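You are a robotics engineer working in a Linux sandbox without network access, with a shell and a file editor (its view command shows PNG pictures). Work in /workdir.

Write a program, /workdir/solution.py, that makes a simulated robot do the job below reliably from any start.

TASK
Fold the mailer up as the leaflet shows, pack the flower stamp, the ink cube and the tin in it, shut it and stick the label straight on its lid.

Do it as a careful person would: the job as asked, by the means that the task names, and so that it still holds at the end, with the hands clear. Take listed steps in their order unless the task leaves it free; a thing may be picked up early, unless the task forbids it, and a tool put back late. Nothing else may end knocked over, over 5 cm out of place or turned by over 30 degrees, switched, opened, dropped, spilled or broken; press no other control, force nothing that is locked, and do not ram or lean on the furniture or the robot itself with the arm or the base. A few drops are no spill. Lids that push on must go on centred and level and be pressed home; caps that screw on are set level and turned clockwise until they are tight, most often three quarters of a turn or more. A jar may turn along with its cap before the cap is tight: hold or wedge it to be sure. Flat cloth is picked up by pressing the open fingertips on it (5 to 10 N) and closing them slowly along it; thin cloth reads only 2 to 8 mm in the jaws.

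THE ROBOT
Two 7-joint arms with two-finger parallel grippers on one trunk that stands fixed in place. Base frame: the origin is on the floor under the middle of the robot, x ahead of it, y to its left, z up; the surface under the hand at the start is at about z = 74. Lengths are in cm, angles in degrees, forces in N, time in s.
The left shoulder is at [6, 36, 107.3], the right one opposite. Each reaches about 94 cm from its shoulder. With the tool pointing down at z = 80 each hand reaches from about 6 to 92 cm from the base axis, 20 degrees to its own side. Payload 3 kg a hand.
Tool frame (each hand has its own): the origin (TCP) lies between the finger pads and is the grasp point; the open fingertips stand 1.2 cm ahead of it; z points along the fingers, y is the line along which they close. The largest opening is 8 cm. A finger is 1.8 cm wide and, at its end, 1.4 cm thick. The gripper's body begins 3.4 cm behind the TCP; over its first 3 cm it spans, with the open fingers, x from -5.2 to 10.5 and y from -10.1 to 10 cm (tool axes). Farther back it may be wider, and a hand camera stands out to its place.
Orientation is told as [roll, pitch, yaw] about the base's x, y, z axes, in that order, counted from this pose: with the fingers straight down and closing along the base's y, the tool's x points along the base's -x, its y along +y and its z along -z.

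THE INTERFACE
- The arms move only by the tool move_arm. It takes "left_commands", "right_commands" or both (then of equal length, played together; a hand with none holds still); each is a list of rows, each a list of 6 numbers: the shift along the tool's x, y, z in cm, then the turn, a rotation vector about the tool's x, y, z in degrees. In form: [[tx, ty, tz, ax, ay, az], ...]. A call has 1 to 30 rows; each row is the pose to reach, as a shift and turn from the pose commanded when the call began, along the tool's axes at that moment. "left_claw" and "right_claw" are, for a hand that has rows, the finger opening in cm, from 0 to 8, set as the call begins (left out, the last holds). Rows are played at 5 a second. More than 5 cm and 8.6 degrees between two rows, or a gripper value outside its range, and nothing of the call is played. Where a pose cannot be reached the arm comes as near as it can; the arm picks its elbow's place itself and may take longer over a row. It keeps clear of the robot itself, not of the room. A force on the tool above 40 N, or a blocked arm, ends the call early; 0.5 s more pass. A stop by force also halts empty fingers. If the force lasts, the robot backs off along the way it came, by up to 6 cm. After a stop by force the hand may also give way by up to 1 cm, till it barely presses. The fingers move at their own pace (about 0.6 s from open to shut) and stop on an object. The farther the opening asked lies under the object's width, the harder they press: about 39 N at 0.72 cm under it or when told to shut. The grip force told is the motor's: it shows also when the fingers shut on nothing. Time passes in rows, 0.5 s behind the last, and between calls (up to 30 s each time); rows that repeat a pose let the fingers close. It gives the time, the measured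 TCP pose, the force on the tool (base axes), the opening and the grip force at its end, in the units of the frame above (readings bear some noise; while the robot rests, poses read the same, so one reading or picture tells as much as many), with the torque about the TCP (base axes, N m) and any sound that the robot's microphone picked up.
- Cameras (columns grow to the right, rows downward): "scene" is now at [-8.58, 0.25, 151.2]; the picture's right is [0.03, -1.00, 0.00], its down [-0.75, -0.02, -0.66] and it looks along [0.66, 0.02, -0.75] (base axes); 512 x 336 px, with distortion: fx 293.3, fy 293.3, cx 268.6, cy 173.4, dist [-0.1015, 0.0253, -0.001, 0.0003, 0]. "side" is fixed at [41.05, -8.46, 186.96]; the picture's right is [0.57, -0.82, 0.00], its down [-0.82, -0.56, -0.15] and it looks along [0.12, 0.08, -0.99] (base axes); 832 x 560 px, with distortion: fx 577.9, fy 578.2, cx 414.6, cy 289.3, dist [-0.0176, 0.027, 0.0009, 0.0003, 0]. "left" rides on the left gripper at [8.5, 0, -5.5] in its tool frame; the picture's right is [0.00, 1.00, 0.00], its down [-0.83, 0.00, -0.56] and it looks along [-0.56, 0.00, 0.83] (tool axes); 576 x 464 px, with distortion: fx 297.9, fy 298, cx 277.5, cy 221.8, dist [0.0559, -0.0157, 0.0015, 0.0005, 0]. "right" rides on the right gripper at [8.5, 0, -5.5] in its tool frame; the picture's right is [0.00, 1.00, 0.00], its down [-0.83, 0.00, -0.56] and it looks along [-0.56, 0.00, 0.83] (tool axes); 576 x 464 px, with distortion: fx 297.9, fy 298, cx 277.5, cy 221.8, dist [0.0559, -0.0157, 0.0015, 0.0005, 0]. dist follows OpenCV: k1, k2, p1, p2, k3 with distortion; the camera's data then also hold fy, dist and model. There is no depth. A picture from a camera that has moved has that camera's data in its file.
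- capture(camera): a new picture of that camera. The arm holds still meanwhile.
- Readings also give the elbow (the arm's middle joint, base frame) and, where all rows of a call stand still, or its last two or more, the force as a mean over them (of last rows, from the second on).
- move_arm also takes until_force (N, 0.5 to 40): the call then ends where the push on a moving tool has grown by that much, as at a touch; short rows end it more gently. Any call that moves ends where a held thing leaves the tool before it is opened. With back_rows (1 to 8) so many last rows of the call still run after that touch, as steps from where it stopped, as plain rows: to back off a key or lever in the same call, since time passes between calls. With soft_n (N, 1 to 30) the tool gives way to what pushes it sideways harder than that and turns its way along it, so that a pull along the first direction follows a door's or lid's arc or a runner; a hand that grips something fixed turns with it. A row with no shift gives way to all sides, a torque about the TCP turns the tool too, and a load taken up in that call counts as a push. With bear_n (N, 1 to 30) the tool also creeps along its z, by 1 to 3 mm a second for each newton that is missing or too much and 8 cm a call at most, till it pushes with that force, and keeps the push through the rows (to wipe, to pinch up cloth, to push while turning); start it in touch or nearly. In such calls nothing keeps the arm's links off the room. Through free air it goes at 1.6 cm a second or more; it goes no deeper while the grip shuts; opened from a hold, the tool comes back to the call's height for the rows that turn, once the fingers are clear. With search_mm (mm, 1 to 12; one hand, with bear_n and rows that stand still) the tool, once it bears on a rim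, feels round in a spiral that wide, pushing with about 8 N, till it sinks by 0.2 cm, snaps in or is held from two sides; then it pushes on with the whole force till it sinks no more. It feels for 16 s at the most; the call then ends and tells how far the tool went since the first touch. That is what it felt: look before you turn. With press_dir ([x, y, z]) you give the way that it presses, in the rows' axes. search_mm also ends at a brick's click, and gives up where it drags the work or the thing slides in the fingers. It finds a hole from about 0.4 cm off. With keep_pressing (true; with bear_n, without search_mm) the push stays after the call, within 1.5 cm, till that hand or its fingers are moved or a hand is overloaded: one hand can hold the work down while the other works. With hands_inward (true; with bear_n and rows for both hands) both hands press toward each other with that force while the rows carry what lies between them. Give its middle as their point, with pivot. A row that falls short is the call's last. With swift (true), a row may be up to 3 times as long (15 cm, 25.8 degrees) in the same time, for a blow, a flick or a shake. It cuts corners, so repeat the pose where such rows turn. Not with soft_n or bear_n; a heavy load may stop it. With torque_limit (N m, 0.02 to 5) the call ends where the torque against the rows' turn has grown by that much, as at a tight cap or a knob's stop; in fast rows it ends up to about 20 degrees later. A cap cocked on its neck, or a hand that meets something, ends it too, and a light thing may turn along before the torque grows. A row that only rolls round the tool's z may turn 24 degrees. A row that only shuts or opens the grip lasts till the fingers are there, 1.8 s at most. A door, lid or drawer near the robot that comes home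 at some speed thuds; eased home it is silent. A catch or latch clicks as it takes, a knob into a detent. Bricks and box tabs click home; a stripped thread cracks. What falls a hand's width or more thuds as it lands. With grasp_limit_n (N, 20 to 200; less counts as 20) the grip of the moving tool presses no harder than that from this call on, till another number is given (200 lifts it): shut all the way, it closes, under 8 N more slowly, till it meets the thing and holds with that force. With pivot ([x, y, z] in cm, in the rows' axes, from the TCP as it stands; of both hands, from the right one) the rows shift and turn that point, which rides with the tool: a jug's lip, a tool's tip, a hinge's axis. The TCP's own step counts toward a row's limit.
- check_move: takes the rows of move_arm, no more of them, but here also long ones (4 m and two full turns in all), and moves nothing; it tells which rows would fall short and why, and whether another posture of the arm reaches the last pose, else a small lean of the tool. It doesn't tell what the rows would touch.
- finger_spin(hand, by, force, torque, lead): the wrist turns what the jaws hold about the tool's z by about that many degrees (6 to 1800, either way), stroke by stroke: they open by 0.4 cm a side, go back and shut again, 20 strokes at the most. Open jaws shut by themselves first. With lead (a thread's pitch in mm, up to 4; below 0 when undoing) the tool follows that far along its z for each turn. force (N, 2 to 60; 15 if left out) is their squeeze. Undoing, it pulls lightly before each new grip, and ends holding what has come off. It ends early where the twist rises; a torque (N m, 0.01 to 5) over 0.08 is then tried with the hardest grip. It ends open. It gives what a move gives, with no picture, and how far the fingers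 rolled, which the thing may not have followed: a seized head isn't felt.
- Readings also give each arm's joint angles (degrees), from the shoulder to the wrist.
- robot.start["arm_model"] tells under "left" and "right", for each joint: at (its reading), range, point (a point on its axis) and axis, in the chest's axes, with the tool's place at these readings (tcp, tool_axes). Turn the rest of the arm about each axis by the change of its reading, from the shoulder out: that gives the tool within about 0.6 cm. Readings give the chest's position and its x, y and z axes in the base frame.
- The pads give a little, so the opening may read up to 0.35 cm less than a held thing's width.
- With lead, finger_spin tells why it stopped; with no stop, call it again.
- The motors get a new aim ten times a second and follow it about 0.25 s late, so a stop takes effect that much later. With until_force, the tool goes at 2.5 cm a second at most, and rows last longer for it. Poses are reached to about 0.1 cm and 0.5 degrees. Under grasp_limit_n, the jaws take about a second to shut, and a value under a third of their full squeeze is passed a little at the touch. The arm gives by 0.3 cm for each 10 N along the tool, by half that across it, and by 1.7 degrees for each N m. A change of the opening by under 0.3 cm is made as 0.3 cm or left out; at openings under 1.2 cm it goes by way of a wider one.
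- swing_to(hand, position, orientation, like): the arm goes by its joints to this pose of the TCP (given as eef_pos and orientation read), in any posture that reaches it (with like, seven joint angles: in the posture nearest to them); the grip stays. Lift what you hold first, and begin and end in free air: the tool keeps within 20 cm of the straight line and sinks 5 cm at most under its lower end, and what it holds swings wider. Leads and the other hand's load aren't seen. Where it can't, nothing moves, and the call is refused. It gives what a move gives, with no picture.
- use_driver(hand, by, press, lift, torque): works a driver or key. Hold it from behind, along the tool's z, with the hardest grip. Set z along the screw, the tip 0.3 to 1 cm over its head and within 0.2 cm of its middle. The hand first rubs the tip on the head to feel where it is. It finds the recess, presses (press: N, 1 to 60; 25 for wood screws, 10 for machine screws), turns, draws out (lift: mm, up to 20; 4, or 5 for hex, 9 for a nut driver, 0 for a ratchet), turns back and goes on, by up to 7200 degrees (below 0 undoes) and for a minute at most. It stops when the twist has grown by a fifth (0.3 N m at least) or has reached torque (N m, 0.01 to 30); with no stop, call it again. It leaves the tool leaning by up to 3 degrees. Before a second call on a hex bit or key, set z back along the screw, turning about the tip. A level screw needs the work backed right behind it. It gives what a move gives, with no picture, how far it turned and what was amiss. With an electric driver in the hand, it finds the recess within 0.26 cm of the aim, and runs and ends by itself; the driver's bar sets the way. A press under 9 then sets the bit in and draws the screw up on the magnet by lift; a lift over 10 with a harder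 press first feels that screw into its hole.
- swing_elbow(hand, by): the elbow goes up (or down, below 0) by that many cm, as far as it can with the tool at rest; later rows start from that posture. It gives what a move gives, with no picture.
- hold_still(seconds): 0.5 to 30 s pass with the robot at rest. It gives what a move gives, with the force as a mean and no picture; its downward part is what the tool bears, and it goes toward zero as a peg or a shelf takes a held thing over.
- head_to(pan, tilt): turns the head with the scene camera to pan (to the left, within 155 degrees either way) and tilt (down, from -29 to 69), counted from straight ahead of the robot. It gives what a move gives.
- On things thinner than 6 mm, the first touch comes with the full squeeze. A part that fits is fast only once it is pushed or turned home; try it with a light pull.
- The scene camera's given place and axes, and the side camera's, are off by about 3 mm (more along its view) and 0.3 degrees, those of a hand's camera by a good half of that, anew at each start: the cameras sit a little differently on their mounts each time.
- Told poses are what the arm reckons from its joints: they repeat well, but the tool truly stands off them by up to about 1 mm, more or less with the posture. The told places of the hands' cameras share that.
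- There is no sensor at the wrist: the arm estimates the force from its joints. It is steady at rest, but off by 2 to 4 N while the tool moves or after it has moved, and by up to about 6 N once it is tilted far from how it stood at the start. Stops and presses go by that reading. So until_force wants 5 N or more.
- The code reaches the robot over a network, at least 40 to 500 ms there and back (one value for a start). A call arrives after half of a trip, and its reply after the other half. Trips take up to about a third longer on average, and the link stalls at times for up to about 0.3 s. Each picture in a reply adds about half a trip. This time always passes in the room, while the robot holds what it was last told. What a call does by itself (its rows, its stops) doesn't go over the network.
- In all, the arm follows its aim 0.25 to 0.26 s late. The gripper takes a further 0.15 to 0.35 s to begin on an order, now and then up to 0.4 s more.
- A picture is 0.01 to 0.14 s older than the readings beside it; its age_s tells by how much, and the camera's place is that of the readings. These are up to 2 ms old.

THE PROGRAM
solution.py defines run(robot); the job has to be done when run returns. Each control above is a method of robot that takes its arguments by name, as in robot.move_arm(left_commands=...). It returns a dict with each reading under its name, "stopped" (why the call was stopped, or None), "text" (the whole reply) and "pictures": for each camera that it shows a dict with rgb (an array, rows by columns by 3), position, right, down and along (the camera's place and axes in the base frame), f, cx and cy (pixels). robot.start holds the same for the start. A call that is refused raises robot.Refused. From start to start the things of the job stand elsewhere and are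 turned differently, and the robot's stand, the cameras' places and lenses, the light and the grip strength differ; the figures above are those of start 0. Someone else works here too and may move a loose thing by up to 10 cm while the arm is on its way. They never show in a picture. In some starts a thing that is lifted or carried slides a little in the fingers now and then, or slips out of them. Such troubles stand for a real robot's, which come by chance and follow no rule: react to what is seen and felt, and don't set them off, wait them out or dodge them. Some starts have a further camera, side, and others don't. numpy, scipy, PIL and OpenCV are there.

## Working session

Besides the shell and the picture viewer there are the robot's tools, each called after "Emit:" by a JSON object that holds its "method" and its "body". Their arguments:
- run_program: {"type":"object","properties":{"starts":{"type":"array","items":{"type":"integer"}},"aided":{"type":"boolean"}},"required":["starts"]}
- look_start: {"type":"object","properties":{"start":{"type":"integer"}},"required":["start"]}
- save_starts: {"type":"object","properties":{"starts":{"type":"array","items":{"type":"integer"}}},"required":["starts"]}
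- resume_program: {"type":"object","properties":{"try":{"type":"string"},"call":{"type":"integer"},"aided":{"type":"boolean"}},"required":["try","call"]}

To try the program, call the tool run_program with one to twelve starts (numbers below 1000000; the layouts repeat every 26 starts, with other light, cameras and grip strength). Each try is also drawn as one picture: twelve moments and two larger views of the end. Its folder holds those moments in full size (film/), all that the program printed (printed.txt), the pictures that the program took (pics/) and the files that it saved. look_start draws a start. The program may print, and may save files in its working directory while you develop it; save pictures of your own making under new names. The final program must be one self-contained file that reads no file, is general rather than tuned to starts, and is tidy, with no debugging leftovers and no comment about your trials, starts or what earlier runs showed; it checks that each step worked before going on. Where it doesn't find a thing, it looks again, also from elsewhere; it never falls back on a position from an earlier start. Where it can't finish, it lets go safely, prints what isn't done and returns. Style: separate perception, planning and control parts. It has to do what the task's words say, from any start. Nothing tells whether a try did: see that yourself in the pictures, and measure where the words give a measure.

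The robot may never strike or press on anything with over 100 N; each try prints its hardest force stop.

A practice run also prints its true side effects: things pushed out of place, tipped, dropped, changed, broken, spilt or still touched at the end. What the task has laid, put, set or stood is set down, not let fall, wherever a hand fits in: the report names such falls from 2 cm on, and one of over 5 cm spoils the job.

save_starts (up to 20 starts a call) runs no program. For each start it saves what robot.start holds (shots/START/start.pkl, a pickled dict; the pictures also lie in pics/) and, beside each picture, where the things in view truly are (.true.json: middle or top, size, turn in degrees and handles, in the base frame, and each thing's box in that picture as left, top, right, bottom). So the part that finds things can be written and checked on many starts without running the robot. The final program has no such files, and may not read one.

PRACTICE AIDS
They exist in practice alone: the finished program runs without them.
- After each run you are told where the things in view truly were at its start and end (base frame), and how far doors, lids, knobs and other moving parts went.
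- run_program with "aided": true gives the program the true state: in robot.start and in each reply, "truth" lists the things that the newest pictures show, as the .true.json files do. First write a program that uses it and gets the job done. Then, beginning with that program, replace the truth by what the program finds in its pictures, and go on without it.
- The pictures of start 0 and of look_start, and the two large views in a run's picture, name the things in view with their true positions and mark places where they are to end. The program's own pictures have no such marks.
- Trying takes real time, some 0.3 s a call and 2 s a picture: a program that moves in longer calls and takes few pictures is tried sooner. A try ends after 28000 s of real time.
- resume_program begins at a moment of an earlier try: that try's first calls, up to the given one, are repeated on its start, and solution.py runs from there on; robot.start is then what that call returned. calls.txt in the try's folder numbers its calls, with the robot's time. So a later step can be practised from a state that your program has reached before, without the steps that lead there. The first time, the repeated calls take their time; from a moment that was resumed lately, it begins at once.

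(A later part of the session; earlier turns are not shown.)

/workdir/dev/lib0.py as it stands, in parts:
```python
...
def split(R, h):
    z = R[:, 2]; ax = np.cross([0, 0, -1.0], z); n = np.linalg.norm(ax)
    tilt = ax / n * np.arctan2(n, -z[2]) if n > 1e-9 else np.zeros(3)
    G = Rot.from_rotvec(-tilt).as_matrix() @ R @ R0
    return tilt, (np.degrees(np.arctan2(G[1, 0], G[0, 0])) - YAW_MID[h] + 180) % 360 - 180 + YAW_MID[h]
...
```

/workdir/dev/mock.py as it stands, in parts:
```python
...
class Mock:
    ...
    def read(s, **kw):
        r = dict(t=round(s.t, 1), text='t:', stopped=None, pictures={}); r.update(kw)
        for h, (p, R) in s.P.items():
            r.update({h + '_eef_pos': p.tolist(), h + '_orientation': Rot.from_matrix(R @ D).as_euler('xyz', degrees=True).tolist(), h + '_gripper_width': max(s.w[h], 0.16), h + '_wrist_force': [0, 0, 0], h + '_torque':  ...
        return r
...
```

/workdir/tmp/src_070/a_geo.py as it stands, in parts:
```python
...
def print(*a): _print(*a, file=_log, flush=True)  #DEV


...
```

```bash
cd /workdir; cat src/d_truth.py | cut -c1-260; python3 - <<'E'
import glob,re
for f in sorted(glob.glob('runs/0[67]*/log.txt')):
    L=open(f).read().split('\n')
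    idx=[i for i,l in enumerate(L) if ' lower:' in l]
    if not idx: continue
    out=[]
    for key in (' creased:',' lid 46:',' lower:',' on lid:',' lid 86:'):
        ls=[l for l in L if key in l]
        if not ls: continue
        for l in ([ls[1],ls[-1]] if key==' lower:' and len(ls)>2 else ls[-1:]):
            m=re.search(r'tk\[(.*?)\] tip\[(.*?)\]',l)
            if not m: continue
            lid=re.search(r'lid=(\d+)',l); F=re.search(r'F=\[(.*?)\]',l); B=re.search(r' B=(\d+)',l)
            tk=list(map(float,m.group(1).split())); tip=list(map(float,m.group(2).split())); F=list(map(float,F.group(1).split()))
            out.append(f"{tk[0]:.1f},{tk[1]:.1f}" + (f" t{tip[0]:.1f},{tip[1]:.1f}" if 'on' not in key and '86' not in key else '') + (f" F{F[2]:.0f}" if key in(' lower:',' on lid:') else ''))
    print(f[5:-8].replace('start',''),'|'.join(out))
E
```

```text
NAMES = {'front wall': 'front', 'back wall': 'back', 'lid': 'lid', 'tuck flap': 'tuck'}
for _h in ('left', 'right'):
    for _a, _b in (('outer wall', 'outer'), ('wall top', 'top'), ('inner wall', 'inner'), ('front ear', 'front ear'), ('back ear', 'back ear'), ('lid wing', 'wing')): NAMES[f'{_h} {_a}'] = f'{_h} {_b}'
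def things(r):
    t = r.get('truth') or []
    if isinstance(t, dict): t = t['things']
    return {x['name']: x for x in t}
def short(n): return {'front': 'F', 'back': 'B'}.get(n) or (n if ' ' not in n else n[0].upper() + ''.join(w[0] for w in n.split()[1:]))
class Dev:
    seen = {}
    def mock(self): return type(self.arms.robot).__name__ in ('Mock', 'Rec')
    def true_box(self):
        m = self.arms.robot.T['mailer'] if self.mock() else things(self.arms.reading)['mailer']
        return flat_pose(*m['centre'][:2], 74, m['yaw'])
    def true_item(self, name):
        if not self.mock():
            for t in (things(self.arms.robot.start), things(self.arms.reading)): self.known = {**getattr(self, 'known', {}), **t}
        t = self.arms.robot.T[name] if self.mock() else self.known[name]
        return flat_pose(*t['centre'][:2], t['centre'][2] if name == 'label' else t.get('foot_top_z', (0, 74.9))[1], t['yaw'])
    def true_angles(self):
        for n, t in things(self.arms.reading).items():
            if n[7:] in NAMES: self.seen[NAMES[n[7:]]] = t['now']
        return self.seen
    def trace(self, tag, hand=None):
        if self.mock(): self.arms.robot.mark(tag, hand); return
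        r = self.arms.reading; T = things(r); m = T.get('mailer'); self.true_angles()
        guess = ''
        for n, k, sg in (('front wall', 'front ear', -1), ('back wall', 'back ear', 1)):
            for h in ('right', 'left'):
                e = T.get(f'mailer {h} {k}')
                if m and e and 'mailer ' + n not in T and abs(e['now']) < 4:
                    q = flat_pose(*m['centre'], m['yaw']).inverse() @ e['centre']; guess += f" {n[0]}~{np.degrees(np.arctan2(q[2], sg * q[1] - DEPTH)):.0f}"; break
        if m and T.get('mailer tuck flap', {}).get('now', 0) > 15:
            P = flat_pose(*m['centre'][:2], 74, m['yaw']).inverse(); guess += ' tk' + str((P @ T['mailer tuck flap']['centre'])[1:]) + (f" tip{(P @ (self.arms.pose(hand) @ vec(0, -SIDE[hand] * THICK, TIP)))[1:]}" if hand else '')
        if getattr(self, 'items', 0): guess = ' '.join(f"{n[:3]}{(self.box.inverse() @ T[n]['centre']).round(1)}/{T[n]['tilt']}/{wrapped(T[n]['yaw'] - self.box.yaw):.0f}" for n in ('tin', 'ink cube', 'flower stamp', 'label') if n in T and n in self.items); m =
        print(f"{r['t']:.0f} {tag}:{guess}", m and f"({m['centre'][0]},{m['centre'][1]},{m['centre'][2] - 74:.1f} {m['yaw']:.0f} {m['tilt']})", ' '.join(f"{short(v)}={T['mailer ' + k]['now']:.0f}" for k, v in NAMES.items() if 'mailer ' + k in T and abs(T['mail
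              *([] if hand is None else [f"| {hand[0]} p={(self.box.inverse() @ self.arms.pose(hand)).p} F={(self.box.R.T @ self.arms.force(hand)).round(1)} w={self.arms.opening(hand)}" + (f" H={self.arms.force(OTHER[hand])[2]:.0f}" if abs(self.arms.force(OTHE
    def report(self):
        print('   TROUBLE', [l.strip().split(', in ')[-1] if 'line' in l else l for l in traceback.format_exc().split('\n') if 'line' in l or 'Error' in l or 'Trouble:' in l], [np.int32(self.arms.reading[k + "_joint angles"]).tolist() for k in ("left", "right"
    shots = 0
    def keep(self, cam):
        r = self.arms.shot; self.shots += 1
        pickle.dump(dict(pic=r['pictures'][cam], truth=r.get('truth'), box=self.box and (self.box.p, self.box.R), angles=dict(self.angles), true_angles=dict(self.seen), correction=(self.correction.p, self.correction.R)), open(f'v{self.shots:02d}_{cam}.pkl', 'w
    def pretend(self):
        self.box = self.true_box(); self.label = self.true_item('label'); self.board = self.true_item('project board')
        self.room = Room(*find_table_span(View(self.arms.robot.start['pictures']['scene'])), self.board, self.label) if 'scene' in self.arms.robot.start.get('pictures', {}) else None
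    def compare(self, free=()):
        T = things(self.arms.shot)
        if 'mailer' not in T: return print('   look', self.shots, self.box.p[:2], f'{self.box.yaw:.1f}', {short(n): round(self.angles[n]) for n in free})
        m = T['mailer']; true = flat_pose(*m['centre'][:2], 74, m['yaw']); e = true.inverse() @ self.box
        for n, t in T.items():
            if n[7:] in NAMES: self.seen[NAMES[n[7:]]] = t['now']
        print('   look', self.shots, 'err', e.p[:2], f'{e.yaw:.1f}', ' '.join(f"{short(n)}={self.angles[n]:.0f}/{self.seen.get(n, -99):.0f}" for n in free))
        if np.linalg.norm(e.p) > 0.45 or abs(e.yaw) > 2: print('   BAD LOOK')
    def compare_item(self, name, item):
        t = things(self.arms.shot).get(name)
        print('   see', self.shots, name, item and (t and ((item.p[:2] - t['centre'][:2]), round(wrapped(item.yaw - t['yaw'], 0, 90), 1)) or item.p), '' if item else t)
    def snap(self, cam, name):
        if self.mock(): return
        self.arms.picture(cam); self.keep(cam); print('   snap', self.shots, name)
    def save(self, stage):
        if self.room is None: return
        f = lambda P: [*P.p.round(3).tolist(), *Rotation.from_matrix(P.R).as_rotvec().round(6).tolist()]
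        open('states.txt', 'a').write(repr((self.arms.calls, stage[:30], dict(box=f(self.box), board=f(self.board), label=f(self.label), correction=f(self.correction), span=(float(self.room.edge), float(self.room.leaflet)), angles={k: round(float(v), 1) for k,
    def restore(self, calls, state):
        g = lambda v: Pose(v[:3], Rotation.from_rotvec(v[3:]).as_matrix())
        self.box, self.board, self.label, self.correction = (g(state[k]) for k in ('box', 'board', 'label', 'correction'))
        self.room = Room(*state['span'], self.board, self.label); self.angles = state['angles']; self.arms.pressing = state['pressing']; self.arms.calls = calls
065_64 1.1,16.8 t0.2,16.6|-3.0,12.3 t-3.6,11.1|-3.7,11.0 t-4.4,9.1 F3|-4.7,9.1 t-5.3,7.2 F7|-5.5,6.4 F-0|-5.6,4.1
065_68 1.0,16.7 t0.3,16.6|-3.2,11.8 t-3.6,11.1|-4.2,9.8 t-4.4,9.0 F2|-5.0,7.7 t-5.4,7.0 F2|-5.4,6.7 F3|-5.6,4.3
067_56 1.0,16.7 t0.7,16.7|-3.1,11.6 t-3.3,11.2|-4.1,9.6 t-4.3,9.1 F4|-5.0,7.8 t-5.4,7.0 F5|-5.4,6.6 F1|-5.7,4.0
067_76 0.9,16.6 t0.3,16.5|-2.9,12.3 t-3.5,11.0|-3.6,10.9 t-4.4,9.0 F3|-4.7,8.8 t-5.3,6.9 F3|-5.4,6.7 F3|-5.6,4.4
070_101 1.1,16.7 t0.6,16.6|-2.9,11.8 t-3.3,11.2|-4.0,9.9 t-4.3,9.1 F4|-4.9,7.9 t-5.5,7.0 F2|-5.5,6.7 F3|-5.7,4.3
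070_102 1.2,16.8 t0.3,16.6|-2.6,12.8 t-3.5,11.1|-3.7,11.0 t-4.3,9.1 F3|-4.7,8.8 t-5.3,7.0 F0|-5.4,6.8 F2|-5.6,4.3
070_111 0.9,16.6 t0.2,16.5|-2.7,12.6 t-3.6,11.0|-3.7,10.9 t-4.4,8.9 F0|-4.9,8.8 t-5.4,7.0 F2|-5.5,6.5 F0|-5.7,4.1
070_117 0.9,16.7 t0.1,16.6|-2.8,12.6 t-3.7,11.0|-3.7,10.9 t-4.4,9.0 F3|-4.8,9.0 t-5.4,7.2 F10|-5.0,8.9 F26|-7.1,4.8
070_120 1.0,16.6 t0.3,16.5|-2.8,12.4 t-3.5,11.0|-3.6,10.9 t-4.2,9.0 F3|-4.7,9.0 t-5.3,7.1 F7|-5.4,6.5 F4|-5.6,4.2
070_79 1.1,16.6 t0.4,16.5|-2.7,12.5 t-3.4,11.1|-3.6,11.0 t-4.3,9.0 F3|-4.7,9.1 t-5.2,7.2 F10|-5.4,6.5 F1|-5.7,4.2
070_82 1.2,16.7 t0.3,16.6|-2.9,12.5 t-3.5,11.1|-3.6,11.1 t-4.3,9.1 F3|-4.7,8.9 t-5.3,7.0 F2|-5.4,6.6 F0|-5.7,4.4
070_83 1.2,16.7 t0.2,16.6|-2.8,12.6 t-3.5,11.2|-3.6,11.0 t-4.3,9.1 F3|-4.7,8.9 t-5.3,7.1 F3|-5.5,6.7 F3|-5.7,4.2
070_86 1.4,16.8 t0.2,16.6|-2.8,12.6 t-3.6,11.2|-3.6,11.1 t-4.5,9.1 F3|-4.8,8.9 t-5.5,7.0 F2|-5.6,5.2 F-2|-5.6,4.3
070_87 0.9,16.6 t0.4,16.6|-3.0,11.9 t-3.4,11.1|-3.9,10.1 t-4.2,9.0 F4|-4.7,9.1 t-5.2,7.2 F7|-5.4,6.6 F2|-5.6,4.2
070_90 1.2,16.8 t0.6,16.7|-2.9,12.2 t-3.4,11.2|-3.7,10.4 t-4.1,9.1 F6|-4.8,8.3 t-5.3,7.0 F4|-5.4,6.8 F3|-5.6,4.3
```

```bash
cd /workdir; W=230 ./L2 070 120 "on lid"; echo; W=230 ./L2 070 86 "== stick_label"; grep -n -B3 -A12 "RETRY the back" runs/070_start86/log.txt | cut -c1-170
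```

```text
821 on lid: tk[-5.41  6.5 ] tip[0.87 8.95] (46.2,16.6,0.1 -94 0) lid=75 tuck=100 Rw=95 | r p=[ 6.37 -0.34 10.01] F=[ 1.8 -0.3  3.8] w=0.0 q=[-21  65  65 120 -78  29   0]
825 lid 86: tk[-5.61  4.2 ] tip[0.54 7.34] (46.3,16.6,0.1 -94 0) lid=86 tuck=93 Rw=95 | r p=[ 6.38 -0.58  8.4 ] F=[ 1.3 -0.7  2. ] w=0.0 q=[-20  67  63 119 -81  29   1]
   >> 829.7 c373 ["left hand out of reach, approached as far as the arm can: row 1 (row 1: the arm would meet the robot's body; short by 2.7 cm and 0.0 degrees)"]
   TROUBLE ['persist', 'attempt', 'press_lid', 'go_aside', 'go', 'go', 'move', '<run_path>.Trouble: a move was cut short'] [[-76, 38, 83, 161, -74, 39, -16], [-20, 67, 62, 118, -82, 28, 2]]
   mismatch [0.037, 0.037, 0.037]
   look 41 err [0.   0.09] 0.1/89 lid=89/86 tuck=90/93
== stick_label call 383
   swung 853.4 r None [ 18  -9   0 148   0  40 -44] [ 17  -9   1 148   0  41 -44]
   see 42 label (array([-0.1 , -0.05]), np.float64(0.0)) 
   refused                       ^^^^^^^^^^^^^^^^^^^^^^^^^^^^^^^^^^^^^^
           ~~~~~~~~~~~~^^
Refused: it found no way there; nothing moved

   TROUBLE ['run', '<module>', 'stick_label', 'fetch_label', 'peel_label', '<run_path>.Trouble: the label is out of reach'] [[-104, 83, 103, 141, -75, 92, -52], [-9, -7, -20, 125, -2, 61, -28]]
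== end call 389

== stick_label call 373
   swung 821.6 r None [  1   6   0 128   0  44 -61] [  0   6   0 128   0  44 -61]
   see 41 label (array([ 0.05, -0.05]), np.float64(0.0)) 
   swung 832.1 l None [ 60  55  -4  75 -65  35  15] [ 68  60 -10  51 -48  50  -1]
832 swung:lab[39.7 11.2  7.5]/0/-3 None  | l p=[39.49  5.75 22.48] F=[-0.3  0.2 -0.6] w=2.62 q=[ 68  60 -10  51 -48  50  -1]
   >> 835.4 c382 ['left hand out of reach, approached as far as the arm can: row 4 (row 4: the arm is stretched; short by 0.6 cm and 0.0 degrees)']
   TROUBLE ['run', '<module>', 'stick_label', 'fetch_label', 'peel_label', 'go', 'move', '<run_path>.Trouble: a move was cut short'] [[65, 86, -10, 24, -46, 51, -2], [-15, -6, -14, 124, -2, 62, -28]]
== end call 382
47-221 away: f~83 b~71 (46.0,-3.6,0.1 -92 0) 
48-   mismatch [0.039, 0.04]
49-   look 15 err [0.02 0.01] 0.1 B=71/130
50:   RETRY the back wall does not stand
51-229 to deep back: (46.0,-3.6,0.1 -92 0) F=85 B=71
52-239 B88: f~83 (46.0,-3.6,0.1 -92 0) B=84 | r p=[3.   7.92 5.56] F=[ 0.9  1.6 -1.8] w=0.0 H=21 q=[ -21   81   68   80  -38   98 -126]
53-248 deep back: (45.9,-3.7,0.1 -92 0) F=85 B=145 Lbe=-10 Rbe=-10 | r p=[3.03 2.31 4.36] F=[1.3 2.9 2.1] w=0.0 H=20 q=[ -35   65   68  124  -74   59 -100]
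54-257 away: b~83 (45.9,-3.7,0.1 -92 0) 
55-   mismatch [0.028, 0.077]
56-   look 16 err [-0.07  0.06] -0.2 B=85/145
57-== fold_side('left') call 116
58-   elbow r 44 60.0 58 [-0.04 -0.11  0.12]
59-274 at back ear: f~83 b~83 (45.9,-3.7,0.1 -92 0)  | l p=[-13.79   4.55   3.13] F=[ 0.7 -1.5 -0.4] w=6.0 H=21 q=[-53  76  62 129 -90  32 -24]
60-285 deep back ear: (45.9,-3.7,0.1 -92 0) F=85 B=72 Lbe=150 | l p=[-2.21  1.99  4.15] F=[ 0.6 -0.6 -0.5] w=6.0 H=21 q=[ -32   73   67  124 -100   48   73]
61-288 back ear back: f~83 b~71 (45.9,-3.6,0.1 -92 0) Lbe=88 | l p=[-10.17  -0.41   4.07] F=[-0.1 -0.8  0.6] w=6.0 H=21 q=[-51  76  61 134 -91  27   8]
62-   swung 297.5 l None [ 14  -9   0 147   0  41  49] [ 12  -9   2 147   0  42  49]
```

```bash
cd /workdir; W=190 ./L2 070 123 "== place_blank" | grep -v "squeeze " | head -75
```

```text
== place_blank call 52
106 to pinch: f~58 b~0 (41.4,-3.2,0.1 -80 0) 
116 pinched: (38.8,-3.6,0.6 -80 3) F=86 B=2 | r p=[ 5.01 -5.84  5.67] F=[-0.8 -0.1 -0.3] w=0.17 q=[-47  62  74 150 -88  58  -2]
123 placed: (41.0,-1.5,0.1 -90 0) | r p=[ 5.02 -5.9   4.82] F=[-0.9  1.9  2.3] w=0.17 q=[-40  63  72 144 -87  57   9]
   mismatch [0.024]
   look 11 err [ 0.01 -0.13] 0.4 F=55/90
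== raise_back call 62
   off r c63 [0.19 0.18 0.17] 0.7 [-88  67 102 142 -66  79 -35]
136 pinched: (39.0,-1.7,0.6 -89 4) F=86 B=2 | r p=[ 5.02 -5.82  5.7 ] F=[-1.2  1.2 -1.6] w=0.19 q=[ -53   73   70  151 -102   49    7]
140 placed: (41.0,-1.6,0.1 -90 0) | r p=[ 4.95 -5.9   4.83] F=[-0.  -1.5  1.7] w=0.19 q=[ -52   74   68  148 -102   48    6]
149 pressed: (41.0,-1.7,0.1 -90 0)
160 over: (49.3,-1.7,5.5 -90 113) F=13 B=112 | r p=[ 5.04 13.26 14.81] F=[ 1.1 -2.3  1.6] w=0.19 H=11 q=[-39  82  83 102 -45  82 -28]
165 unpressed: (47.7,-1.7,6.0 -90 77) F=39 B=75
168 down: (41.0,-1.7,0.4 -90 3) F=87 B=50
   mismatch [0.041, 0.041]
   look 13 err [ 0.06 -0.06] -0.1 B=55/50 F=39/87
== stand_walls call 81
   elbow l 35 60.0 57 [ 0.03  0.07 -0.05]
186 to deep front: (42.5,-1.5,0.1 -88 0) F=41 B=52
203 deep front: b~53 (42.6,-1.5,0.1 -88 0) F=145 Lfe=-9 Rfe=-9 | r p=[ 4.21 -7.2   4.23] F=[-0.7 -2.9  1.9] w=7.94 H=21 q=[-43  64  68 145 -93  47   6]
   mismatch [0.044, 0.044]
   look 14 err [ 0.06 -0.09] -0.0 B=55/52 F=85/85
209 to deep back: (42.6,-1.5,0.1 -88 0) F=85 B=52
   elbow r 76 60.0 62 [-0.09  0.03  0.04]
221 B88: f~83 (42.6,-1.5,0.1 -88 0) B=84 | r p=[2.98 7.99 5.46] F=[-1.3 -0.8  0.8] w=0.0 H=22 q=[ -18   79   66   85  -36   95 -126]
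230 deep back: (42.4,-1.6,0.1 -88 0) F=85 B=147 Lbe=-12 Rbe=-12 | r p=[2.96 2.34 4.24] F=[-3.9  2.5  4. ] w=0.0 H=21 q=[-32  62  66 126 -72  56 -99]
240 away: b~83 (42.4,-1.5,0.1 -88 0) 
   mismatch [0.059, 0.058]
   look 15 err [ 0.08 -0.17] -0.1 B=81/147
== fold_side('left') call 107
   elbow r 42 60.0 59 [-0.01  0.03  0.03]
254 at back ear: f~83 b~83 (42.4,-1.5,0.1 -88 0)  | l p=[-13.68   4.49   3.21] F=[-0.5 -0.7  1.2] w=6.05 H=20 q=[ -58   72   60  138 -100   28  -11]
266 deep back ear: (42.4,-1.5,0.1 -88 0) F=85 B=72 Lbe=148 | l p=[-2.13  2.01  4.28] F=[ 0.2 -0.4  0.3] w=6.05 H=20 q=[ -40   80   71  132 -108   57   80]
268 back ear back: f~83 b~73 (42.4,-1.5,0.1 -88 0) Lbe=87 | l p=[-10.06  -0.35   4.22] F=[-0.7 -0.5  1.2] w=6.05 H=20 q=[ -58   77   60  142 -105   27   21]
   swung 278.5 l None [ 11 -10   0 148   0  41  51] [ 10 -10   0 148   0  41  51]
281 at front ear: b~75 (42.5,-1.5,0.1 -88 0) F=85 Lbe=87 | l p=[-10.05  -6.59   4.08] F=[ 0.5 -1.3 -0.7] w=6.05 H=20 q=[ 40  17  -1 157 -18  -3  97]
292 deep front ear: (42.5,-1.5,0.1 -88 0) F=76 B=72 Lfe=157 Lbe=87 | l p=[-1.96 -2.84  4.4 ] F=[-0.1  1.7  1.5] w=6.05 H=20 q=[  1  31  35 141 -22   7  66]
294 front ear back: b~75 (42.5,-1.5,0.1 -88 0) F=76 Lfe=93 Lbe=87 | l p=[-7.35 -1.87  4.16] F=[1.1 0.2 0.9] w=6.05 H=20 q=[ 13  23  20 147 -23   2  76]
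   swung 306.0 l None [-86  58 101 143 -62  71 -32] [-86  57 101 143 -61  70 -33]
321 ears done: (42.5,-1.5,0.1 -88 0) F=85 B=85
   mismatch [0.061, 0.061]
   look 16 err [-0.01 -0.27] -0.4 B=83/85/87/93
336 edge beyond 0.05 floor 0.02: f~83 b~87 (42.5,-1.5,0.1 -88 0)  | l p=[-22.65  -0.97   1.23] F=[-9.   0.6  1.3] w=0.0 H=21 q=[-57  54  62 148 -90  46  83]
341 64: f~83 b~85 (42.4,-1.5,0.1 -88 0) Lo=63 Lt=-14 Li=-55 Lfe=93 Lbe=87 | l p=[-19.05  -1.     6.59] F=[-2.1  0.4  0. ] w=0.0 H=21 q=[-59  51  73 149 -80  49  82]
343 behind: f~83 b~85 (42.4,-1.5,0.1 -88 0) Lo=29 Li=-25 | l p=[-23.09  -1.03   2.1 ] F=[-0.3 -0.9  1.1] w=0.0 H=22 q=[-60  53  64 149 -89  46  81]
349 over, felt -0.13: f~65 b~59 (42.3,-1.5,0.1 -88 0) Lo=121 Lt=-7 Li=-106 Lfe=147 Lbe=142 | l p=[-13.19  -1.01   5.27] F=[-0.9  1.7  0.9] w=0.0 H=22 q=[-46  54  69 142 -80  50  88]
351 inner up: f~69 b~58 (42.3,-1.5,0.1 -88 0) Lo=63 Li=-56 Lfe=93 Lbe=87 | l p=[-18.07  -1.02   9.68] F=[0.7 0.5 0.2] w=0.0 H=22 q=[-62  50  80 149 -74  52  80]
   >> 354.2 c150 ['stopped in row 4 (left hand):  43 N ; ']
360 pinched: f~66 b~60 (42.3,-2.1,0.1 -88 0) Lo=51 Lt=-74 Li=-4 Lfe=93 Lbe=87 | l p=[-15.42  -1.03   5.46] F=[ 1.  -0.5  0.4] w=0.0 H=20 q=[-50  52  70 145 -80  49  86]
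   TROUBLE ['persist', 'attempt', 'draw_side_up', '<run_path>.Trouble: the inner wall is not in the jaws'] [[-50, 52, 70, 145, -80, 49, 86], [-60, 62, 61, 145, -92, 40, -14]]
   mismatch [0.042, 0.067, 0.068]
   look 17 err [ 0.09 -0.08] -0.1 B=60/85 Li=-76/-4 Lo=46/51
   >> 371.9 c162 ['stopped in row 7 (right hand):  40 N ; ']
381 raised 90: f~65 b~64 (42.3,-2.0,0.1 -88 0) Lo=105 Lt=-114 Li=-31 Lfe=129 Lbe=121 | l p=[-7.52 -0.96  7.78] F=[-0.1 -0.7  1.4] w=4.97 H=22 q=[ -59   82   64  143 -102   29   84]
384 upright: (42.3,-2.0,0.1 -88 0) F=68 Lo=103 Lt=-124 Li=-32 Lfe=123 Lbe=117 | l p=[-6.21 -0.99  6.15] F=[-2.2 -0.2  0.5] w=4.99 H=22 q=[-36  67  73 134 -83  63  94]
386 down: (42.3,-2.0,0.1 -88 0) F=68 Lo=104 Lt=-136 Li=-37 Lfe=124 Lbe=118 | l p=[-6.16 -0.92  4.95] F=[0.1 1.2 2.1] w=4.99 H=21 q=[-35  67  72 133 -84  62  94]
392 rolled: f~65 b~62 (42.3,-2.0,0.2 -88 1) Lo=97 Lt=-139 Li=-42 Lfe=113 Lbe=105 | l p=[-8.48 -0.95  3.51] F=[-7.9  0.4  2.9] w=0.62 H=21 q=[-38  67  70 135 -86  61  94]
   >> 396.7 c177 ['stopped in row 6 (left hand): the held thing left the tool; ']
398 pressed: f~65 b~65 (42.3,-2.0,0.2 -88 1) Lo=96 Lt=-126 Li=-56 Lfe=114 Lbe=103 | l p=[-8.54 -0.94  3.05] F=[-12.9  -1.8  16.9] w=0.67 H=20 q=[-37  67  69 135 -87  60  94]
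   >> 401.6 c180 ['stopped in row 4 (left hand): the held thing left the tool; ']
405 rocked 6: f~65 b~64 (42.3,-2.0,0.1 -88 0) Lo=104 Lt=-103 Li=-79 Lfe=125 Lbe=120 | l p=[-8.38 -0.93  2.84] F=[ 3.6  0.5 10.5] w=0.96 H=21 q=[-34  65  68 133 -84  63  94]
407 rocked -6: f~65 b~64 (42.3,-2.0,0.1 -88 0) Lo=102 Lt=-103 Li=-79 Lfe=120 Lbe=116 | l p=[-8.33 -0.89  2.79] F=[-4.6 -2.1 12.4] w=0.98 H=21 q=[-37  66  68 135 -87  59  94]
409 squeezed: f~69 b~61 (42.3,-2.0,0.1 -89 0) Lo=102 Lt=-102 Li=-81 Lfe=119 Lbe=115 | l p=[-8.39 -0.91  2.81] F=[-7.2 -2.8 12.2] w=0.72 H=21 q=[-37  66  68 135 -87  59  94]
418 rocked 8: f~69 b~61 (42.3,-2.0,0.1 -89 0) Lo=106 Lt=-102 Li=-80 Lfe=127 Lbe=122 | l p=[-8.35 -0.88  2.8 ] F=[ 6.3 -0.2 11.7] w=1.03 H=21 q=[-32  64  68 132 -83  64  94]
420 rocked -8: f~67 b~61 (42.3,-2.0,0.1 -89 0) Lo=103 Lt=-102 Li=-80 Lfe=120 Lbe=116 | l p=[-8.3  -0.88  2.79] F=[-3.4  0.  13.7] w=1.01 H=21 q=[-36  65  68 135 -86  58  94]
422 squeezed: f~69 b~61 (42.3,-2.0,0.1 -89 0) Lo=102 Lt=-101 Li=-82 Lfe=118 Lbe=114 | l p=[-8.42 -0.87  2.81] F=[-5.3 -0.2 11.4] w=0.72 H=21 q=[-36  65  68 135 -86  58  94]
433 rocked 10: f~67 b~59 (42.3,-2.0,0.1 -89 0) Lo=106 Lt=-102 Li=-80 Lfe=128 Lbe=122 | l p=[-8.4  -0.89  2.83] F=[ 8.7 -0.8 10.6] w=1.08 H=21 q=[-30  62  67 132 -81  65  94]
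435 rocked -10: f~67 b~59 (42.3,-2.0,0.1 -89 0) Lo=102 Lt=-102 Li=-80 Lfe=119 Lbe=114 | l p=[-8.35 -0.89  2.8 ] F=[-4.1 -1.7 14.4] w=0.96 H=21 q=[-36  64  67 135 -86  56  94]
437 squeezed: f~67 b~59 (42.3,-2.0,0.1 -89 0) Lo=101 Lt=-101 Li=-82 Lfe=117 Lbe=112 | l p=[-8.45 -0.88  2.82] F=[-7.9 -1.3 10.1] w=0.72 H=21 q=[-36  64  67 135 -86  56  94]
445 released: (42.3,-2.0,0.1 -89 0) F=68 B=64 | l p=[-28.79   6.7   21.99] F=[-0.8 -1.1 -0.7] w=2.98 H=21 q=[-84  62 101 142 -64  75  59]
   mismatch [0.057, 0.057]
   look 18 err [-0.14  0.08] -0.3 B=65/64 Li=101/-82 Lo=29/101 Lt=47/-101
   RETRY the left side did not lock
452 raised 90: f~68 b~61 (42.3,-2.0,0.2 -89 1) Lo=98 Lt=-104 Li=-51 Lfe=112 Lbe=109 | l p=[-7.64 -1.    7.87] F=[-1.4  0.   0. ] w=4.99 H=21 q=[-59  82  65 143 -99  29  80]
455 upright: (42.3,-2.0,0.1 -89 0) F=70 Lo=97 Lt=-112 Li=-54 Lfe=110 Lbe=107 | l p=[-6.23 -1.02  6.22] F=[ 0.8 -0.5  0.4] w=4.99 H=21 q=[-37  66  73 134 -82  62  92]
```

```bash
cd /workdir; for s in 123 111; do echo "--- $s"; W=175 ./L2 070 $s "ears done" | sed -n 2,12p; done; W=175 ./L2 070 111 "ears done" | sed -n 13,34p; python3 - <<'E'
import glob,re
for f in sorted(glob.glob('runs/0[567]*/log.txt')):
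    L=open(f).read().split('\n'); out=[]
    for i,l in enumerate(L):
        if ' 64:' in l and re.search(r'[LR]i=',l):
            h='L' if '| l' in l else 'R'
            g=lambda k:(re.search(' '+h+k+r'=(-?\d+)',l) or [0,'0'])[1]
            sq=[x for x in L[max(i-9,0):i] if 'squeeze' in x]
            e=[x for x in L[max(i-3,0):i] if 'edge beyond' in x]
            P=re.search(r'P(-?\d+)',sq[-1])[1] if sq else '?'
            out.append(f"{h} {g('o')},{g('t')},{g('i')} P{P} b{re.search(r'beyond (-?[0-9.]+)',e[-1])[1] if e else ''}")
    if out: print(f[5:-8].replace('start',''),' | '.join(out))
E
```

```text
--- 123
   mismatch [0.061, 0.061]
   look 16 err [-0.01 -0.27] -0.4 B=83/85/87/93
   squeeze -0.25 h0.03 z0.03 P0 Z-0
   squeeze 0.00 h0.03 z0.04 P2 Z-1
   squeeze 0.25 h0.02 z0.03 P6 Z0
   squeeze 0.40 h0.02 z0.03 P9 Z0
336 edge beyond 0.05 floor 0.02: f~83 b~87 (42.5,-1.5,0.1 -88 0)  | l p=[-22.65  -0.97   1.23] F=[-9.   0.6  1.3] w=0.0 H=21 q=[-57  54  62 148 -90  46  83]
341 64: f~83 b~85 (42.4,-1.5,0.1 -88 0) Lo=63 Lt=-14 Li=-55 Lfe=93 Lbe=87 | l p=[-19.05  -1.     6.59] F=[-2.1  0.4  0. ] w=0.0 H=21 q=[-59  51  73 149 -80  49  82]
343 behind: f~83 b~85 (42.4,-1.5,0.1 -88 0) Lo=29 Li=-25 | l p=[-23.09  -1.03   2.1 ] F=[-0.3 -0.9  1.1] w=0.0 H=22 q=[-60  53  64 149 -89  46  81]
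349 over, felt -0.13: f~65 b~59 (42.3,-1.5,0.1 -88 0) Lo=121 Lt=-7 Li=-106 Lfe=147 Lbe=142 | l p=[-13.19  -1.01   5.27] F=[-0.9  1.7  0.9] w=0.0 H=22 q=[-46  54  69 142 -80  5
351 inner up: f~69 b~58 (42.3,-1.5,0.1 -88 0) Lo=63 Li=-56 Lfe=93 Lbe=87 | l p=[-18.07  -1.02   9.68] F=[0.7 0.5 0.2] w=0.0 H=22 q=[-62  50  80 149 -74  52  80]
--- 111
   mismatch [0.049, 0.049]
   look 14 err [ 0.03 -0.02] 0.2 B=84/85/88/91
   >> 330.1 c123 ['stopped in row 11 (left hand):  40 N ; ']
   squeeze -0.25 h0.04 z0.09 P1 Z0
   squeeze 0.00 h0.00 z0.02 P3 Z1
   squeeze 0.25 h0.01 z0.04 P1 Z1
   squeeze 0.50 h0.00 z0.04 P4 Z2
   squeeze 0.65 h-0.01 z0.04 P3 Z2
   squeeze 0.90 h-0.02 z0.03 P7 Z5
347 edge beyond 0.55 floor 0.15: f~85 b~85 (42.6,1.5,0.1 -89 0) Lbe=88 | l p=[-21.93  -0.95   1.4 ] F=[-8.4  0.1  2.4] w=0.0 H=20 q=[-61  52  62 148 -89  44  79]
352 64: f~85 b~85 (42.6,1.5,0.1 -89 0) Lbe=88 | l p=[-18.47  -0.95   6.67] F=[-2.8  2.5 -3.4] w=0.0 H=20 q=[-63  49  73 150 -78  47  77]
354 behind: f~85 b~85 (42.6,1.5,0.1 -89 0) | l p=[-22.75  -1.     2.28] F=[-1.8  1.1 -0.8] w=0.0 H=21 q=[-64  51  63 149 -88  44  76]
361 over, felt 0.59: f~85 b~85 (42.6,1.5,0.1 -89 0) Lbe=88 | l p=[-12.77  -1.04   5.39] F=[-3.3 -0.1 -1.1] w=0.0 H=20 q=[-50  53  69 144 -80  49  84]
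363 inner up: f~85 b~85 (42.6,1.5,0.1 -89 0) | l p=[-18.25  -1.01   9.91] F=[-2.7  0.6 -1.5] w=0.0 H=20 q=[-67  48  81 151 -73  50  75]
371 pinched: f~85 b~85 (42.6,1.5,0.1 -89 0) Lbe=88 | l p=[-15.31  -1.03   5.56] F=[-1.6  1.9 -1.9] w=0.0 H=20 q=[-54  50  70 146 -80  47  83]
   TROUBLE ['persist', 'attempt', 'draw_side_up', '<run_path>.Trouble: the inner wall is not in the jaws'] [[-54, 50, 70, 146, -80, 47, 83], [-55, 63, 62, 143, -93, 41, -8]]
   mismatch [0.051, 0.051, 0.051]
   look 15 err [ 0.   -0.03] -0.2 B=84/85 Li=0/0 Lo=-1/0
   RETRY the left side did not rise
   squeeze -0.25 h0.06 z0.04 P-1 Z0
   squeeze 0.00 h0.05 z0.08 P-0 Z-0
   squeeze 0.25 h0.01 z0.09 P6 Z4
403 edge beyond -0.10 floor 0.02: f~85 b~85 (42.6,1.5,0.1 -89 0) | l p=[-22.66  -1.02   1.3 ] F=[-8.  -0.3  3. ] w=0.0 H=22 q=[-65  57  64 148 -92  49  77]
408 64: f~85 b~85 (42.6,1.5,0.1 -89 0) Lt=7 Li=58 Lbe=88 | l p=[-19.2   -0.97   6.72] F=[-4.6 -1.1  4.8] w=0.0 H=22 q=[-66  54  75 150 -82  52  76]
411 behind: f~85 b~85 (42.6,1.5,0.1 -89 0) Li=27 | l p=[-23.24  -0.99   2.11] F=[-3.8  1.1  0.8] w=0.0 H=22 q=[-67  56  65 149 -91  49  75]
418 over, felt -0.14: f~85 b~85 (42.6,1.5,0.1 -89 0) Lt=11 Li=120 Lbe=88 | l p=[-13.49  -1.07   5.28] F=[-2.6  0.6  1.6] w=0.0 H=22 q=[-54  57  71 145 -83  53  84]
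419 inner up: f~85 b~85 (42.6,1.5,0.1 -89 0) Li=66 | l p=[-18.3   -1.02   9.7 ] F=[-2.   1.4 -2.1] w=0.0 H=22 q=[-69  54  81 151 -77  55  75]
427 pinched: f~85 b~85 (42.6,1.5,0.1 -89 0) Lt=4 Li=85 Lbe=88 | l p=[-15.22  -1.08   5.47] F=[-1.2  0.2 -1.3] w=0.19 H=22 q=[-57  56  71 147 -83  52  82]
434 88: f~85 b~85 (42.6,1.5,0.1 -89 0) Lo=86 Lt=-4 Li=26 | l p=[-7.3  -1.02 11.76] F=[-3.2  0.4  9.5] w=0.19 H=22 q=[-36  49  78 134 -65  73  87]
439 free: f~85 b~85 (42.6,1.5,0.1 -89 0) Lo=46 Li=55 | l p=[-17.57  -1.05  13.27] F=[-2.8  0.8 -3.1] w=4.8 H=22 q=[-82  65  83 155 -76  46  65]
445 raised 90: f~85 b~85 (42.6,1.5,0.1 -89 0) Lt=2 Li=66 | l p=[-7.56 -1.06  7.77] F=[-2.9  2.  -1.5] w=5.12 H=20 q=[-67  83  64 146 -97  31  74]
448 upright: (42.6,1.5,0.1 -89 0) F=86 Lt=7 Li=105 | l p=[-6.19 -0.99  6.21] F=[-2.5  1.3 -1.3] w=5.12 H=22 q=[-44  67  74 138 -84  63  90]
450 down: (42.6,1.5,0.1 -89 0) F=86 Lt=8 Li=114 | l p=[-6.2  -1.07  5.01] F=[-1.3  1.2 -0.3] w=5.12 H=22 q=[-43  67  72 137 -86  62  90]Traceback (most recent call last):
  File "<stdin>", line 10, in <module>
TypeError: 'NoneType' object is not subscriptable
```

```bash
cd /workdir; python3 - <<'E'
import glob,re
for f in sorted(glob.glob('runs/0[567]*/log.txt')):
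    L=open(f).read().split('\n'); out=[]
    for i,l in enumerate(L):
        if ' 64:' in l and (re.search(r'[LR]i=',l) or re.search(r'p=\[ ?-?(18|19|20)\.',l)):
            h='L' if '| l' in l else 'R'
            g=lambda k:(re.search(' '+h+k+r'=(-?\d+)',l) or [0,'0'])[1]
            sq=[x for x in L[max(i-9,0):i] if 'squeeze ' in x]
            e=[x for x in L[max(i-3,0):i] if 'edge beyond' in x]
            P=','.join((re.search(r'P(-?\d+)',x) or '??')[1] for x in sq[-3:])
            z=(re.search(r' z(-?[0-9.]+)',sq[-1]) or '??')[1] if sq else ''
            out.append(f"{h} {g('o')},{g('t')},{g('i')} P{P} z{z} b{re.search(r'beyond (-?[0-9.]+)',e[-1])[1] if e else ''}")
    if out: print(f[5:-8].replace('start',''),' | '.join(out))
E
```

```text
053_10 L 0,8,54 P?,?,? z? b
053_2 L 0,17,47 P?,?,? z? b
053_5 L 0,13,53 P?,?,? z? b
057_0 L 0,13,54 P2,10,11 z0.04 b0.20 | R 0,5,62 P3,11,12 z0.05 b0.80
057_14 L 0,9,56 P5,9,11 z0.02 b0.35 | R 0,0,0 P8,10,14 z0.01 b0.50
057_18 L 0,6,61 P5,8,12 z0.00 b0.35 | R 0,0,0 P9,11,13 z0.04 b0.65
062_38 L 0,6,60 P1,7,8 z0.01 b0.55
062_39 L 0,6,58 P2,5,10 z0.01 b0.30 | R 0,12,55 P0,3,9 z-0.02 b0.15
062_40 L 0,6,61 P-0,5,8 z0.02 b0.05
062_42 L 0,0,65 P4,7,10 z0.02 b0.20
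062_44 L 0,6,58 P-0,4,7 z0.01 b-0.20
062_48 L 0,7,60 P3,7,9 z0.02 b0.30 | R 0,9,56 P-1,3,7 z0.04 b0.15
062_50 L 0,8,58 P-0,3,10 z0.02 b0.15 | R 0,12,53 P-1,5,8 z0.03 b0.30
065_30 L 0,13,54 P1,5,7 z0.03 b0.30
065_64 L 0,13,53 P1,6,10 z-0.01 b0.30 | R 0,9,56 P4,6,9 z0.01 b0.20
065_65 L 0,13,54 P1,6,8 z-0.01 b0.30 | R 0,7,60 P1,4,8 z0.03 b0.30
065_68 L 0,12,54 P1,1,6 z0.04 b-0.10 | R 0,8,59 P3,7,9 z0.01 b0.55
065_71 L 0,12,55 P1,6,9 z-0.01 b0.05
067_52 L 0,5,62 P1,5,8 z0.01 b0.05 | R 0,7,58 P1,3,9 z0.06 b0.15
067_56 L 0,0,0 P-0,3,8 z0.00 b0.15 | L 0,9,56 P1,2,6 z0.03 b-0.10 | R 0,6,60 P2,6,8 z0.04 b0.05
067_61 L 0,7,59 P1,6,10 z0.04 b0.05 | R 0,7,59 P1,3,8 z0.02 b0.15
067_76 L 0,8,59 P4,6,9 z0.01 b0.20 | R 0,6,60 P1,6,10 z0.04 b0.05
067_91 L 0,6,59 P-0,6,8 z0.03 b0.05
070_101 L 0,6,59 P0,4,7 z0.00 b0.30 | R 0,6,60 P1,3,8 z0.05 b0.15
070_102 L 0,4,62 P3,7,9 z0.02 b0.30 | R 0,8,58 P0,6,7 z0.04 b-0.20
070_111 L 0,0,0 P4,3,7 z0.03 b0.55 | L 0,7,58 P-1,-0,6 z0.09 b-0.10 | R 0,7,61 P3,7,10 z-0.02 b0.30
070_117 L 0,5,62 P2,5,8 z0.03 b0.30 | R 0,8,58 P5,6,7 z-0.01 b-0.05
070_120 L 0,6,60 P-0,5,9 z0.00 b0.30 | R 0,9,57 P1,3,10 z0.00 b0.15
070_123 L 63,-14,-55 P2,6,9 z0.03 b0.05
070_79 L 0,8,59 P4,7,8 z0.00 b0.45 | R 0,9,55 P0,5,8 z0.03 b-0.20
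070_82 L 0,5,61 P2,6,10 z0.06 b0.05 | R 0,7,59 P0,3,7 z0.02 b0.15
070_83 L 0,5,61 P2,7,10 z0.04 b0.30 | R 0,7,60 P0,7,9 z-0.01 b0.05
070_86 L 0,6,59 P-0,1,8 z0.05 b0.15 | R 0,6,60 P1,6,10 z0.07 b0.05
070_87 L 0,7,59 P1,3,8 z0.00 b0.15 | R 0,7,58 P-0,1,8 z0.05 b-0.10
070_90 L 0,7,59 P1,7,9 z0.01 b-0.20 | R 0,7,58 P1,3,10 z0.06 b0.15
```

```bash
cd /workdir; ls runs/070_start123/ | head -40; python3 - <<'E'
import pickle,glob
for f in sorted(glob.glob('runs/070_start123/v*_scene.pkl'))[:12]:
    d=pickle.load(open(f,'rb')); t=d['truth']; t=t['things'] if isinstance(t,dict) else t
    print(f[-14:],[(x['name'][7:],x['now']) for x in t if 'now' in x and 'left' in x['name'] and 'ear' not in x['name'] and 'wing' not in x['name']], [(x['name'],x['centre'],x['yaw']) for x in t if x['name'] in('project board',)])
E
grep -n "abs(T\['mail" src/d_truth.py | cut -c250-420; python3 dev/show.py tmp/a.png 2 0 0 512 336 runs/070_start123/v16_scene.pkl
```

```text
calls.txt
film
film.png
log.txt
pics
printed.txt
solution.py
states.txt
v01_scene.pkl
v02_left.pkl
v03_right.pkl
v04_scene.pkl
v05_scene.pkl
v06_scene.pkl
v07_scene.pkl
v08_scene.pkl
v09_scene.pkl
v10_scene.pkl
v11_scene.pkl
v12_scene.pkl
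v13_scene.pkl
v14_scene.pkl
v15_scene.pkl
v16_scene.pkl
v17_scene.pkl
v18_scene.pkl
v19_scene.pkl
v20_scene.pkl
v21_scene.pkl
/v01_scene.pkl [] [('project board', [39.5, 27.9, 74.4], -109.0)]
/v04_scene.pkl [('left inner wall', 0.0), ('left wall top', 0.0), ('left outer wall', -0.0)] []
/v05_scene.pkl [] [('project board', [39.5, 27.9, 74.4], -109.0)]
/v06_scene.pkl [] [('project board', [39.5, 27.9, 74.4], -109.0)]
/v07_scene.pkl [] [('project board', [39.5, 27.9, 74.4], -109.0)]
/v08_scene.pkl [('left inner wall', -0.0), ('left wall top', -0.0), ('left outer wall', 0.0)] [('project board', [40.9, 31.4, 74.4], -108.0)]
/v09_scene.pkl [('left inner wall', -0.0), ('left wall top', -0.0), ('left outer wall', 0.0)] [('project board', [40.9, 31.4, 74.4], -108.0)]
/v10_scene.pkl [('left inner wall', -0.0), ('left wall top', -0.0)] [('project board', [40.9, 31.4, 74.4], -108.0)]
/v11_scene.pkl [('left inner wall', -0.0), ('left wall top', -0.0), ('left outer wall', 0.2)] [('project board', [40.9, 31.4, 74.4], -108.0)]
/v12_scene.pkl [('left inner wall', -0.0), ('left wall top', -0.0), ('left outer wall', 0.2)] [('project board', [40.9, 31.4, 74.4], -108.0)]
/v13_scene.pkl [('left inner wall', -0.0), ('left wall top', -0.0)] [('project board', [40.9, 31.4, 74.4], -108.0)]
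/v14_scene.pkl [('left inner wall', 0.7), ('left wall top', -0.6), ('left outer wall', -0.0)] [('project board', [40.9, 31.4, 74.4], -108.0)]
nd abs(T['mailer ' + k]['now']) > 1.5),
```

View /workdir/tmp/a.png

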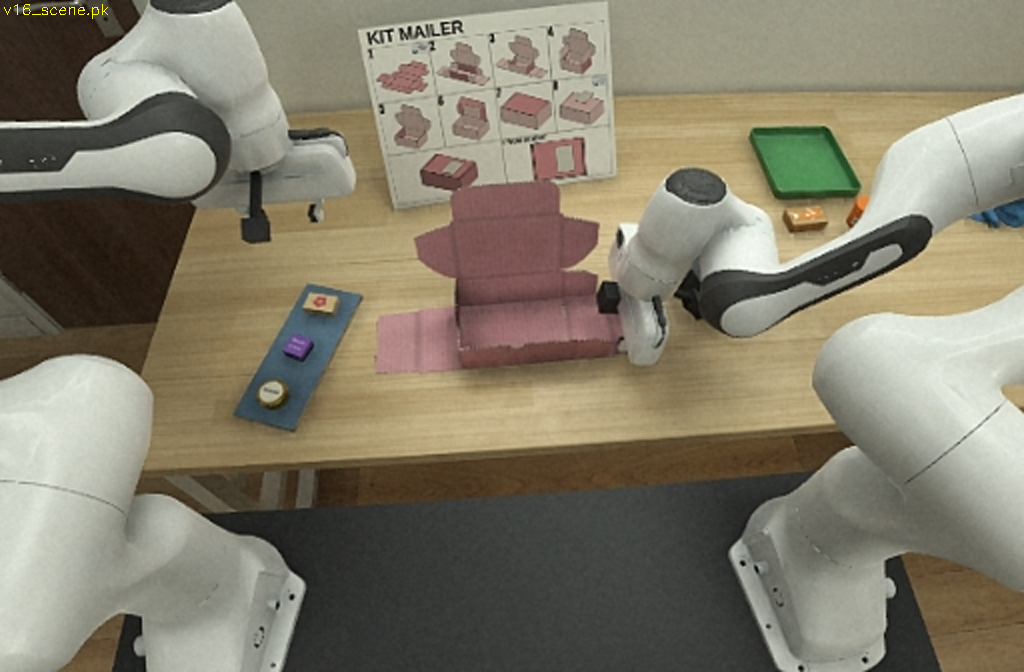

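```bash
cd /workdir; python3 - <<'E'
import pickle,glob,re
for r in sorted(glob.glob('runs/070_start*'))+sorted(glob.glob('runs/067_start*')):
    out=[]
    for f in sorted(glob.glob(r+'/v*_scene.pkl')):
        d=pickle.load(open(f,'rb')); t=d['truth']; t=t['things'] if isinstance(t,dict) else t
        a={x['name'][7:]:x['now'] for x in t if 'now' in x}
        for h in ('left','right'):
            if a.get(h+' back ear',0)>50 and abs(a.get(h+' inner wall',99))<5:
                out.append((h[0],[a.get(f'{h} {k}') for k in ('outer wall','wall top','inner wall')]))
    print(r[5:],out)
E
```

```text
070_start101 []
070_start102 []
070_start111 [('l', [None, -0.3, 0.3])]
070_start117 []
070_start120 []
070_start123 [('l', [None, -73.8, -4.1])]
070_start79 []
070_start82 []
070_start83 []
070_start86 []
070_start87 []
070_start90 []
067_start52 []
067_start56 []
067_start61 []
067_start76 []
067_start91 []
067_start97 []
```

```bash
cd /workdir; python3 - <<'E'
import pickle,glob,re
for r in sorted(glob.glob('runs/070_start*'))+sorted(glob.glob('runs/067_start*')):
    out={'left':[],'right':[]}
    for f in sorted(glob.glob(r+'/v*_scene.pkl')):
        d=pickle.load(open(f,'rb')); t=d['truth']; t=t['things'] if isinstance(t,dict) else t
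        a={x['name'][7:]:x['now'] for x in t if 'now' in x}
        for h in ('left','right'):
            v=[a.get(f'{h} {k}') for k in ('outer wall','wall top','inner wall')]
            if all(x is None or abs(x)<4 for x in v) and any(x is not None for x in v): out[h].append((f[-12:-10],v))
    print(r[5:],out['left'][-2:],out['right'][-1:])
E
grep -n "c1[34][0-9]" runs/070_start123/log.txt | head; sed -n '128,152p' runs/070_start123/calls.txt | cut -c1-170
```

```text
070_start101 [('14', [-0.0, -0.6, 0.6]), ('15', [None, -0.6, 0.6])] [('17', [None, -0.8, 0.8])]
070_start102 [('14', [-0.0, -0.6, 0.6]), ('15', [None, -0.5, 0.5])] [('17', [None, -0.9, 0.9])]
070_start111 [('13', [None, -0.6, 0.6]), ('15', [None, -0.3, 0.3])] [('17', [None, None, 0.7])]
070_start117 [('12', [-0.0, -0.6, 0.6]), ('13', [None, -0.6, 0.6])] [('16', [None, None, 1.0])]
070_start120 [('14', [-0.0, -0.6, 0.6]), ('15', [None, -0.6, 0.5])] [('18', [None, None, 0.9])]
070_start123 [('14', [-0.0, -0.6, 0.7]), ('15', [None, -0.6, 0.6])] [('21', [-0.8, -0.5, 1.2])]
070_start79 [('12', [-0.0, -0.6, 0.6]), ('13', [None, -0.6, 0.6])] [('15', [0.0, -0.0, 0.0])]
070_start82 [('12', [-0.0, -0.6, 0.7]), ('13', [None, -0.6, 0.6])] [('16', [None, None, 0.8])]
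070_start83 [('12', [-0.0, -0.6, 0.7]), ('13', [None, -0.6, 0.6])] [('16', [None, None, 0.7])]
070_start86 [('15', [None, -0.8, 0.7]), ('16', [None, -0.6, 0.6])] [('19', [None, None, 0.7])]
070_start87 [('14', [-0.0, -0.6, 0.7]), ('15', [None, -0.6, 0.6])] [('18', [None, None, 0.9])]
070_start90 [('12', [-0.0, -0.7, 0.8]), ('13', [None, -0.7, 0.7])] [('16', [None, None, 0.7])]
067_start52 [('12', [-0.0, -0.6, 0.7]), ('13', [None, -0.6, 0.6])] [('16', [None, None, 0.8])]
067_start56 [('13', [None, -0.7, 0.6]), ('15', [None, -0.6, -0.7])] [('17', [None, None, 0.9])]
067_start61 [('14', [-0.0, -0.7, 0.7]), ('15', [None, -0.7, 0.7])] [('18', [None, None, 0.8])]
067_start76 [('14', [-0.0, -0.6, 0.7]), ('15', [None, -0.5, 0.5])] [('17', [None, -0.8, 0.8])]
067_start91 [('12', [-0.0, -0.6, 0.7]), ('13', [None, -0.6, 0.6])] [('16', [None, -0.9, 0.9])]
067_start97 [('14', [-0.0, -0.6, 0.6]), ('15', [None, -0.6, 0.6])] [('15', [None, -0.0, -0.0])]
128 306.0 s swing_to
129 308.4 s move_arm
130 310.9 s move_arm
131 312.5 s move_arm
132 316.2 s move_arm
133 318.3 s move_arm
134 320.9 s move_arm
135 321.1 s capture
136 323.0 s move_arm
137 324.9 s move_arm
138 328.4 s move_arm
139 329.9 s move_arm
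140 331.3 s move_arm
141 332.8 s move_arm
142 334.3 s move_arm
143 335.7 s move_arm
144 340.6 s move_arm
145 342.7 s move_arm
146 346.7 s move_arm
147 348.9 s hold_still
148 351.1 s move_arm
149 352.7 s move_arm
150 354.2 s move_arm
151 355.7 s move_arm
152 356.6 s move_arm
```

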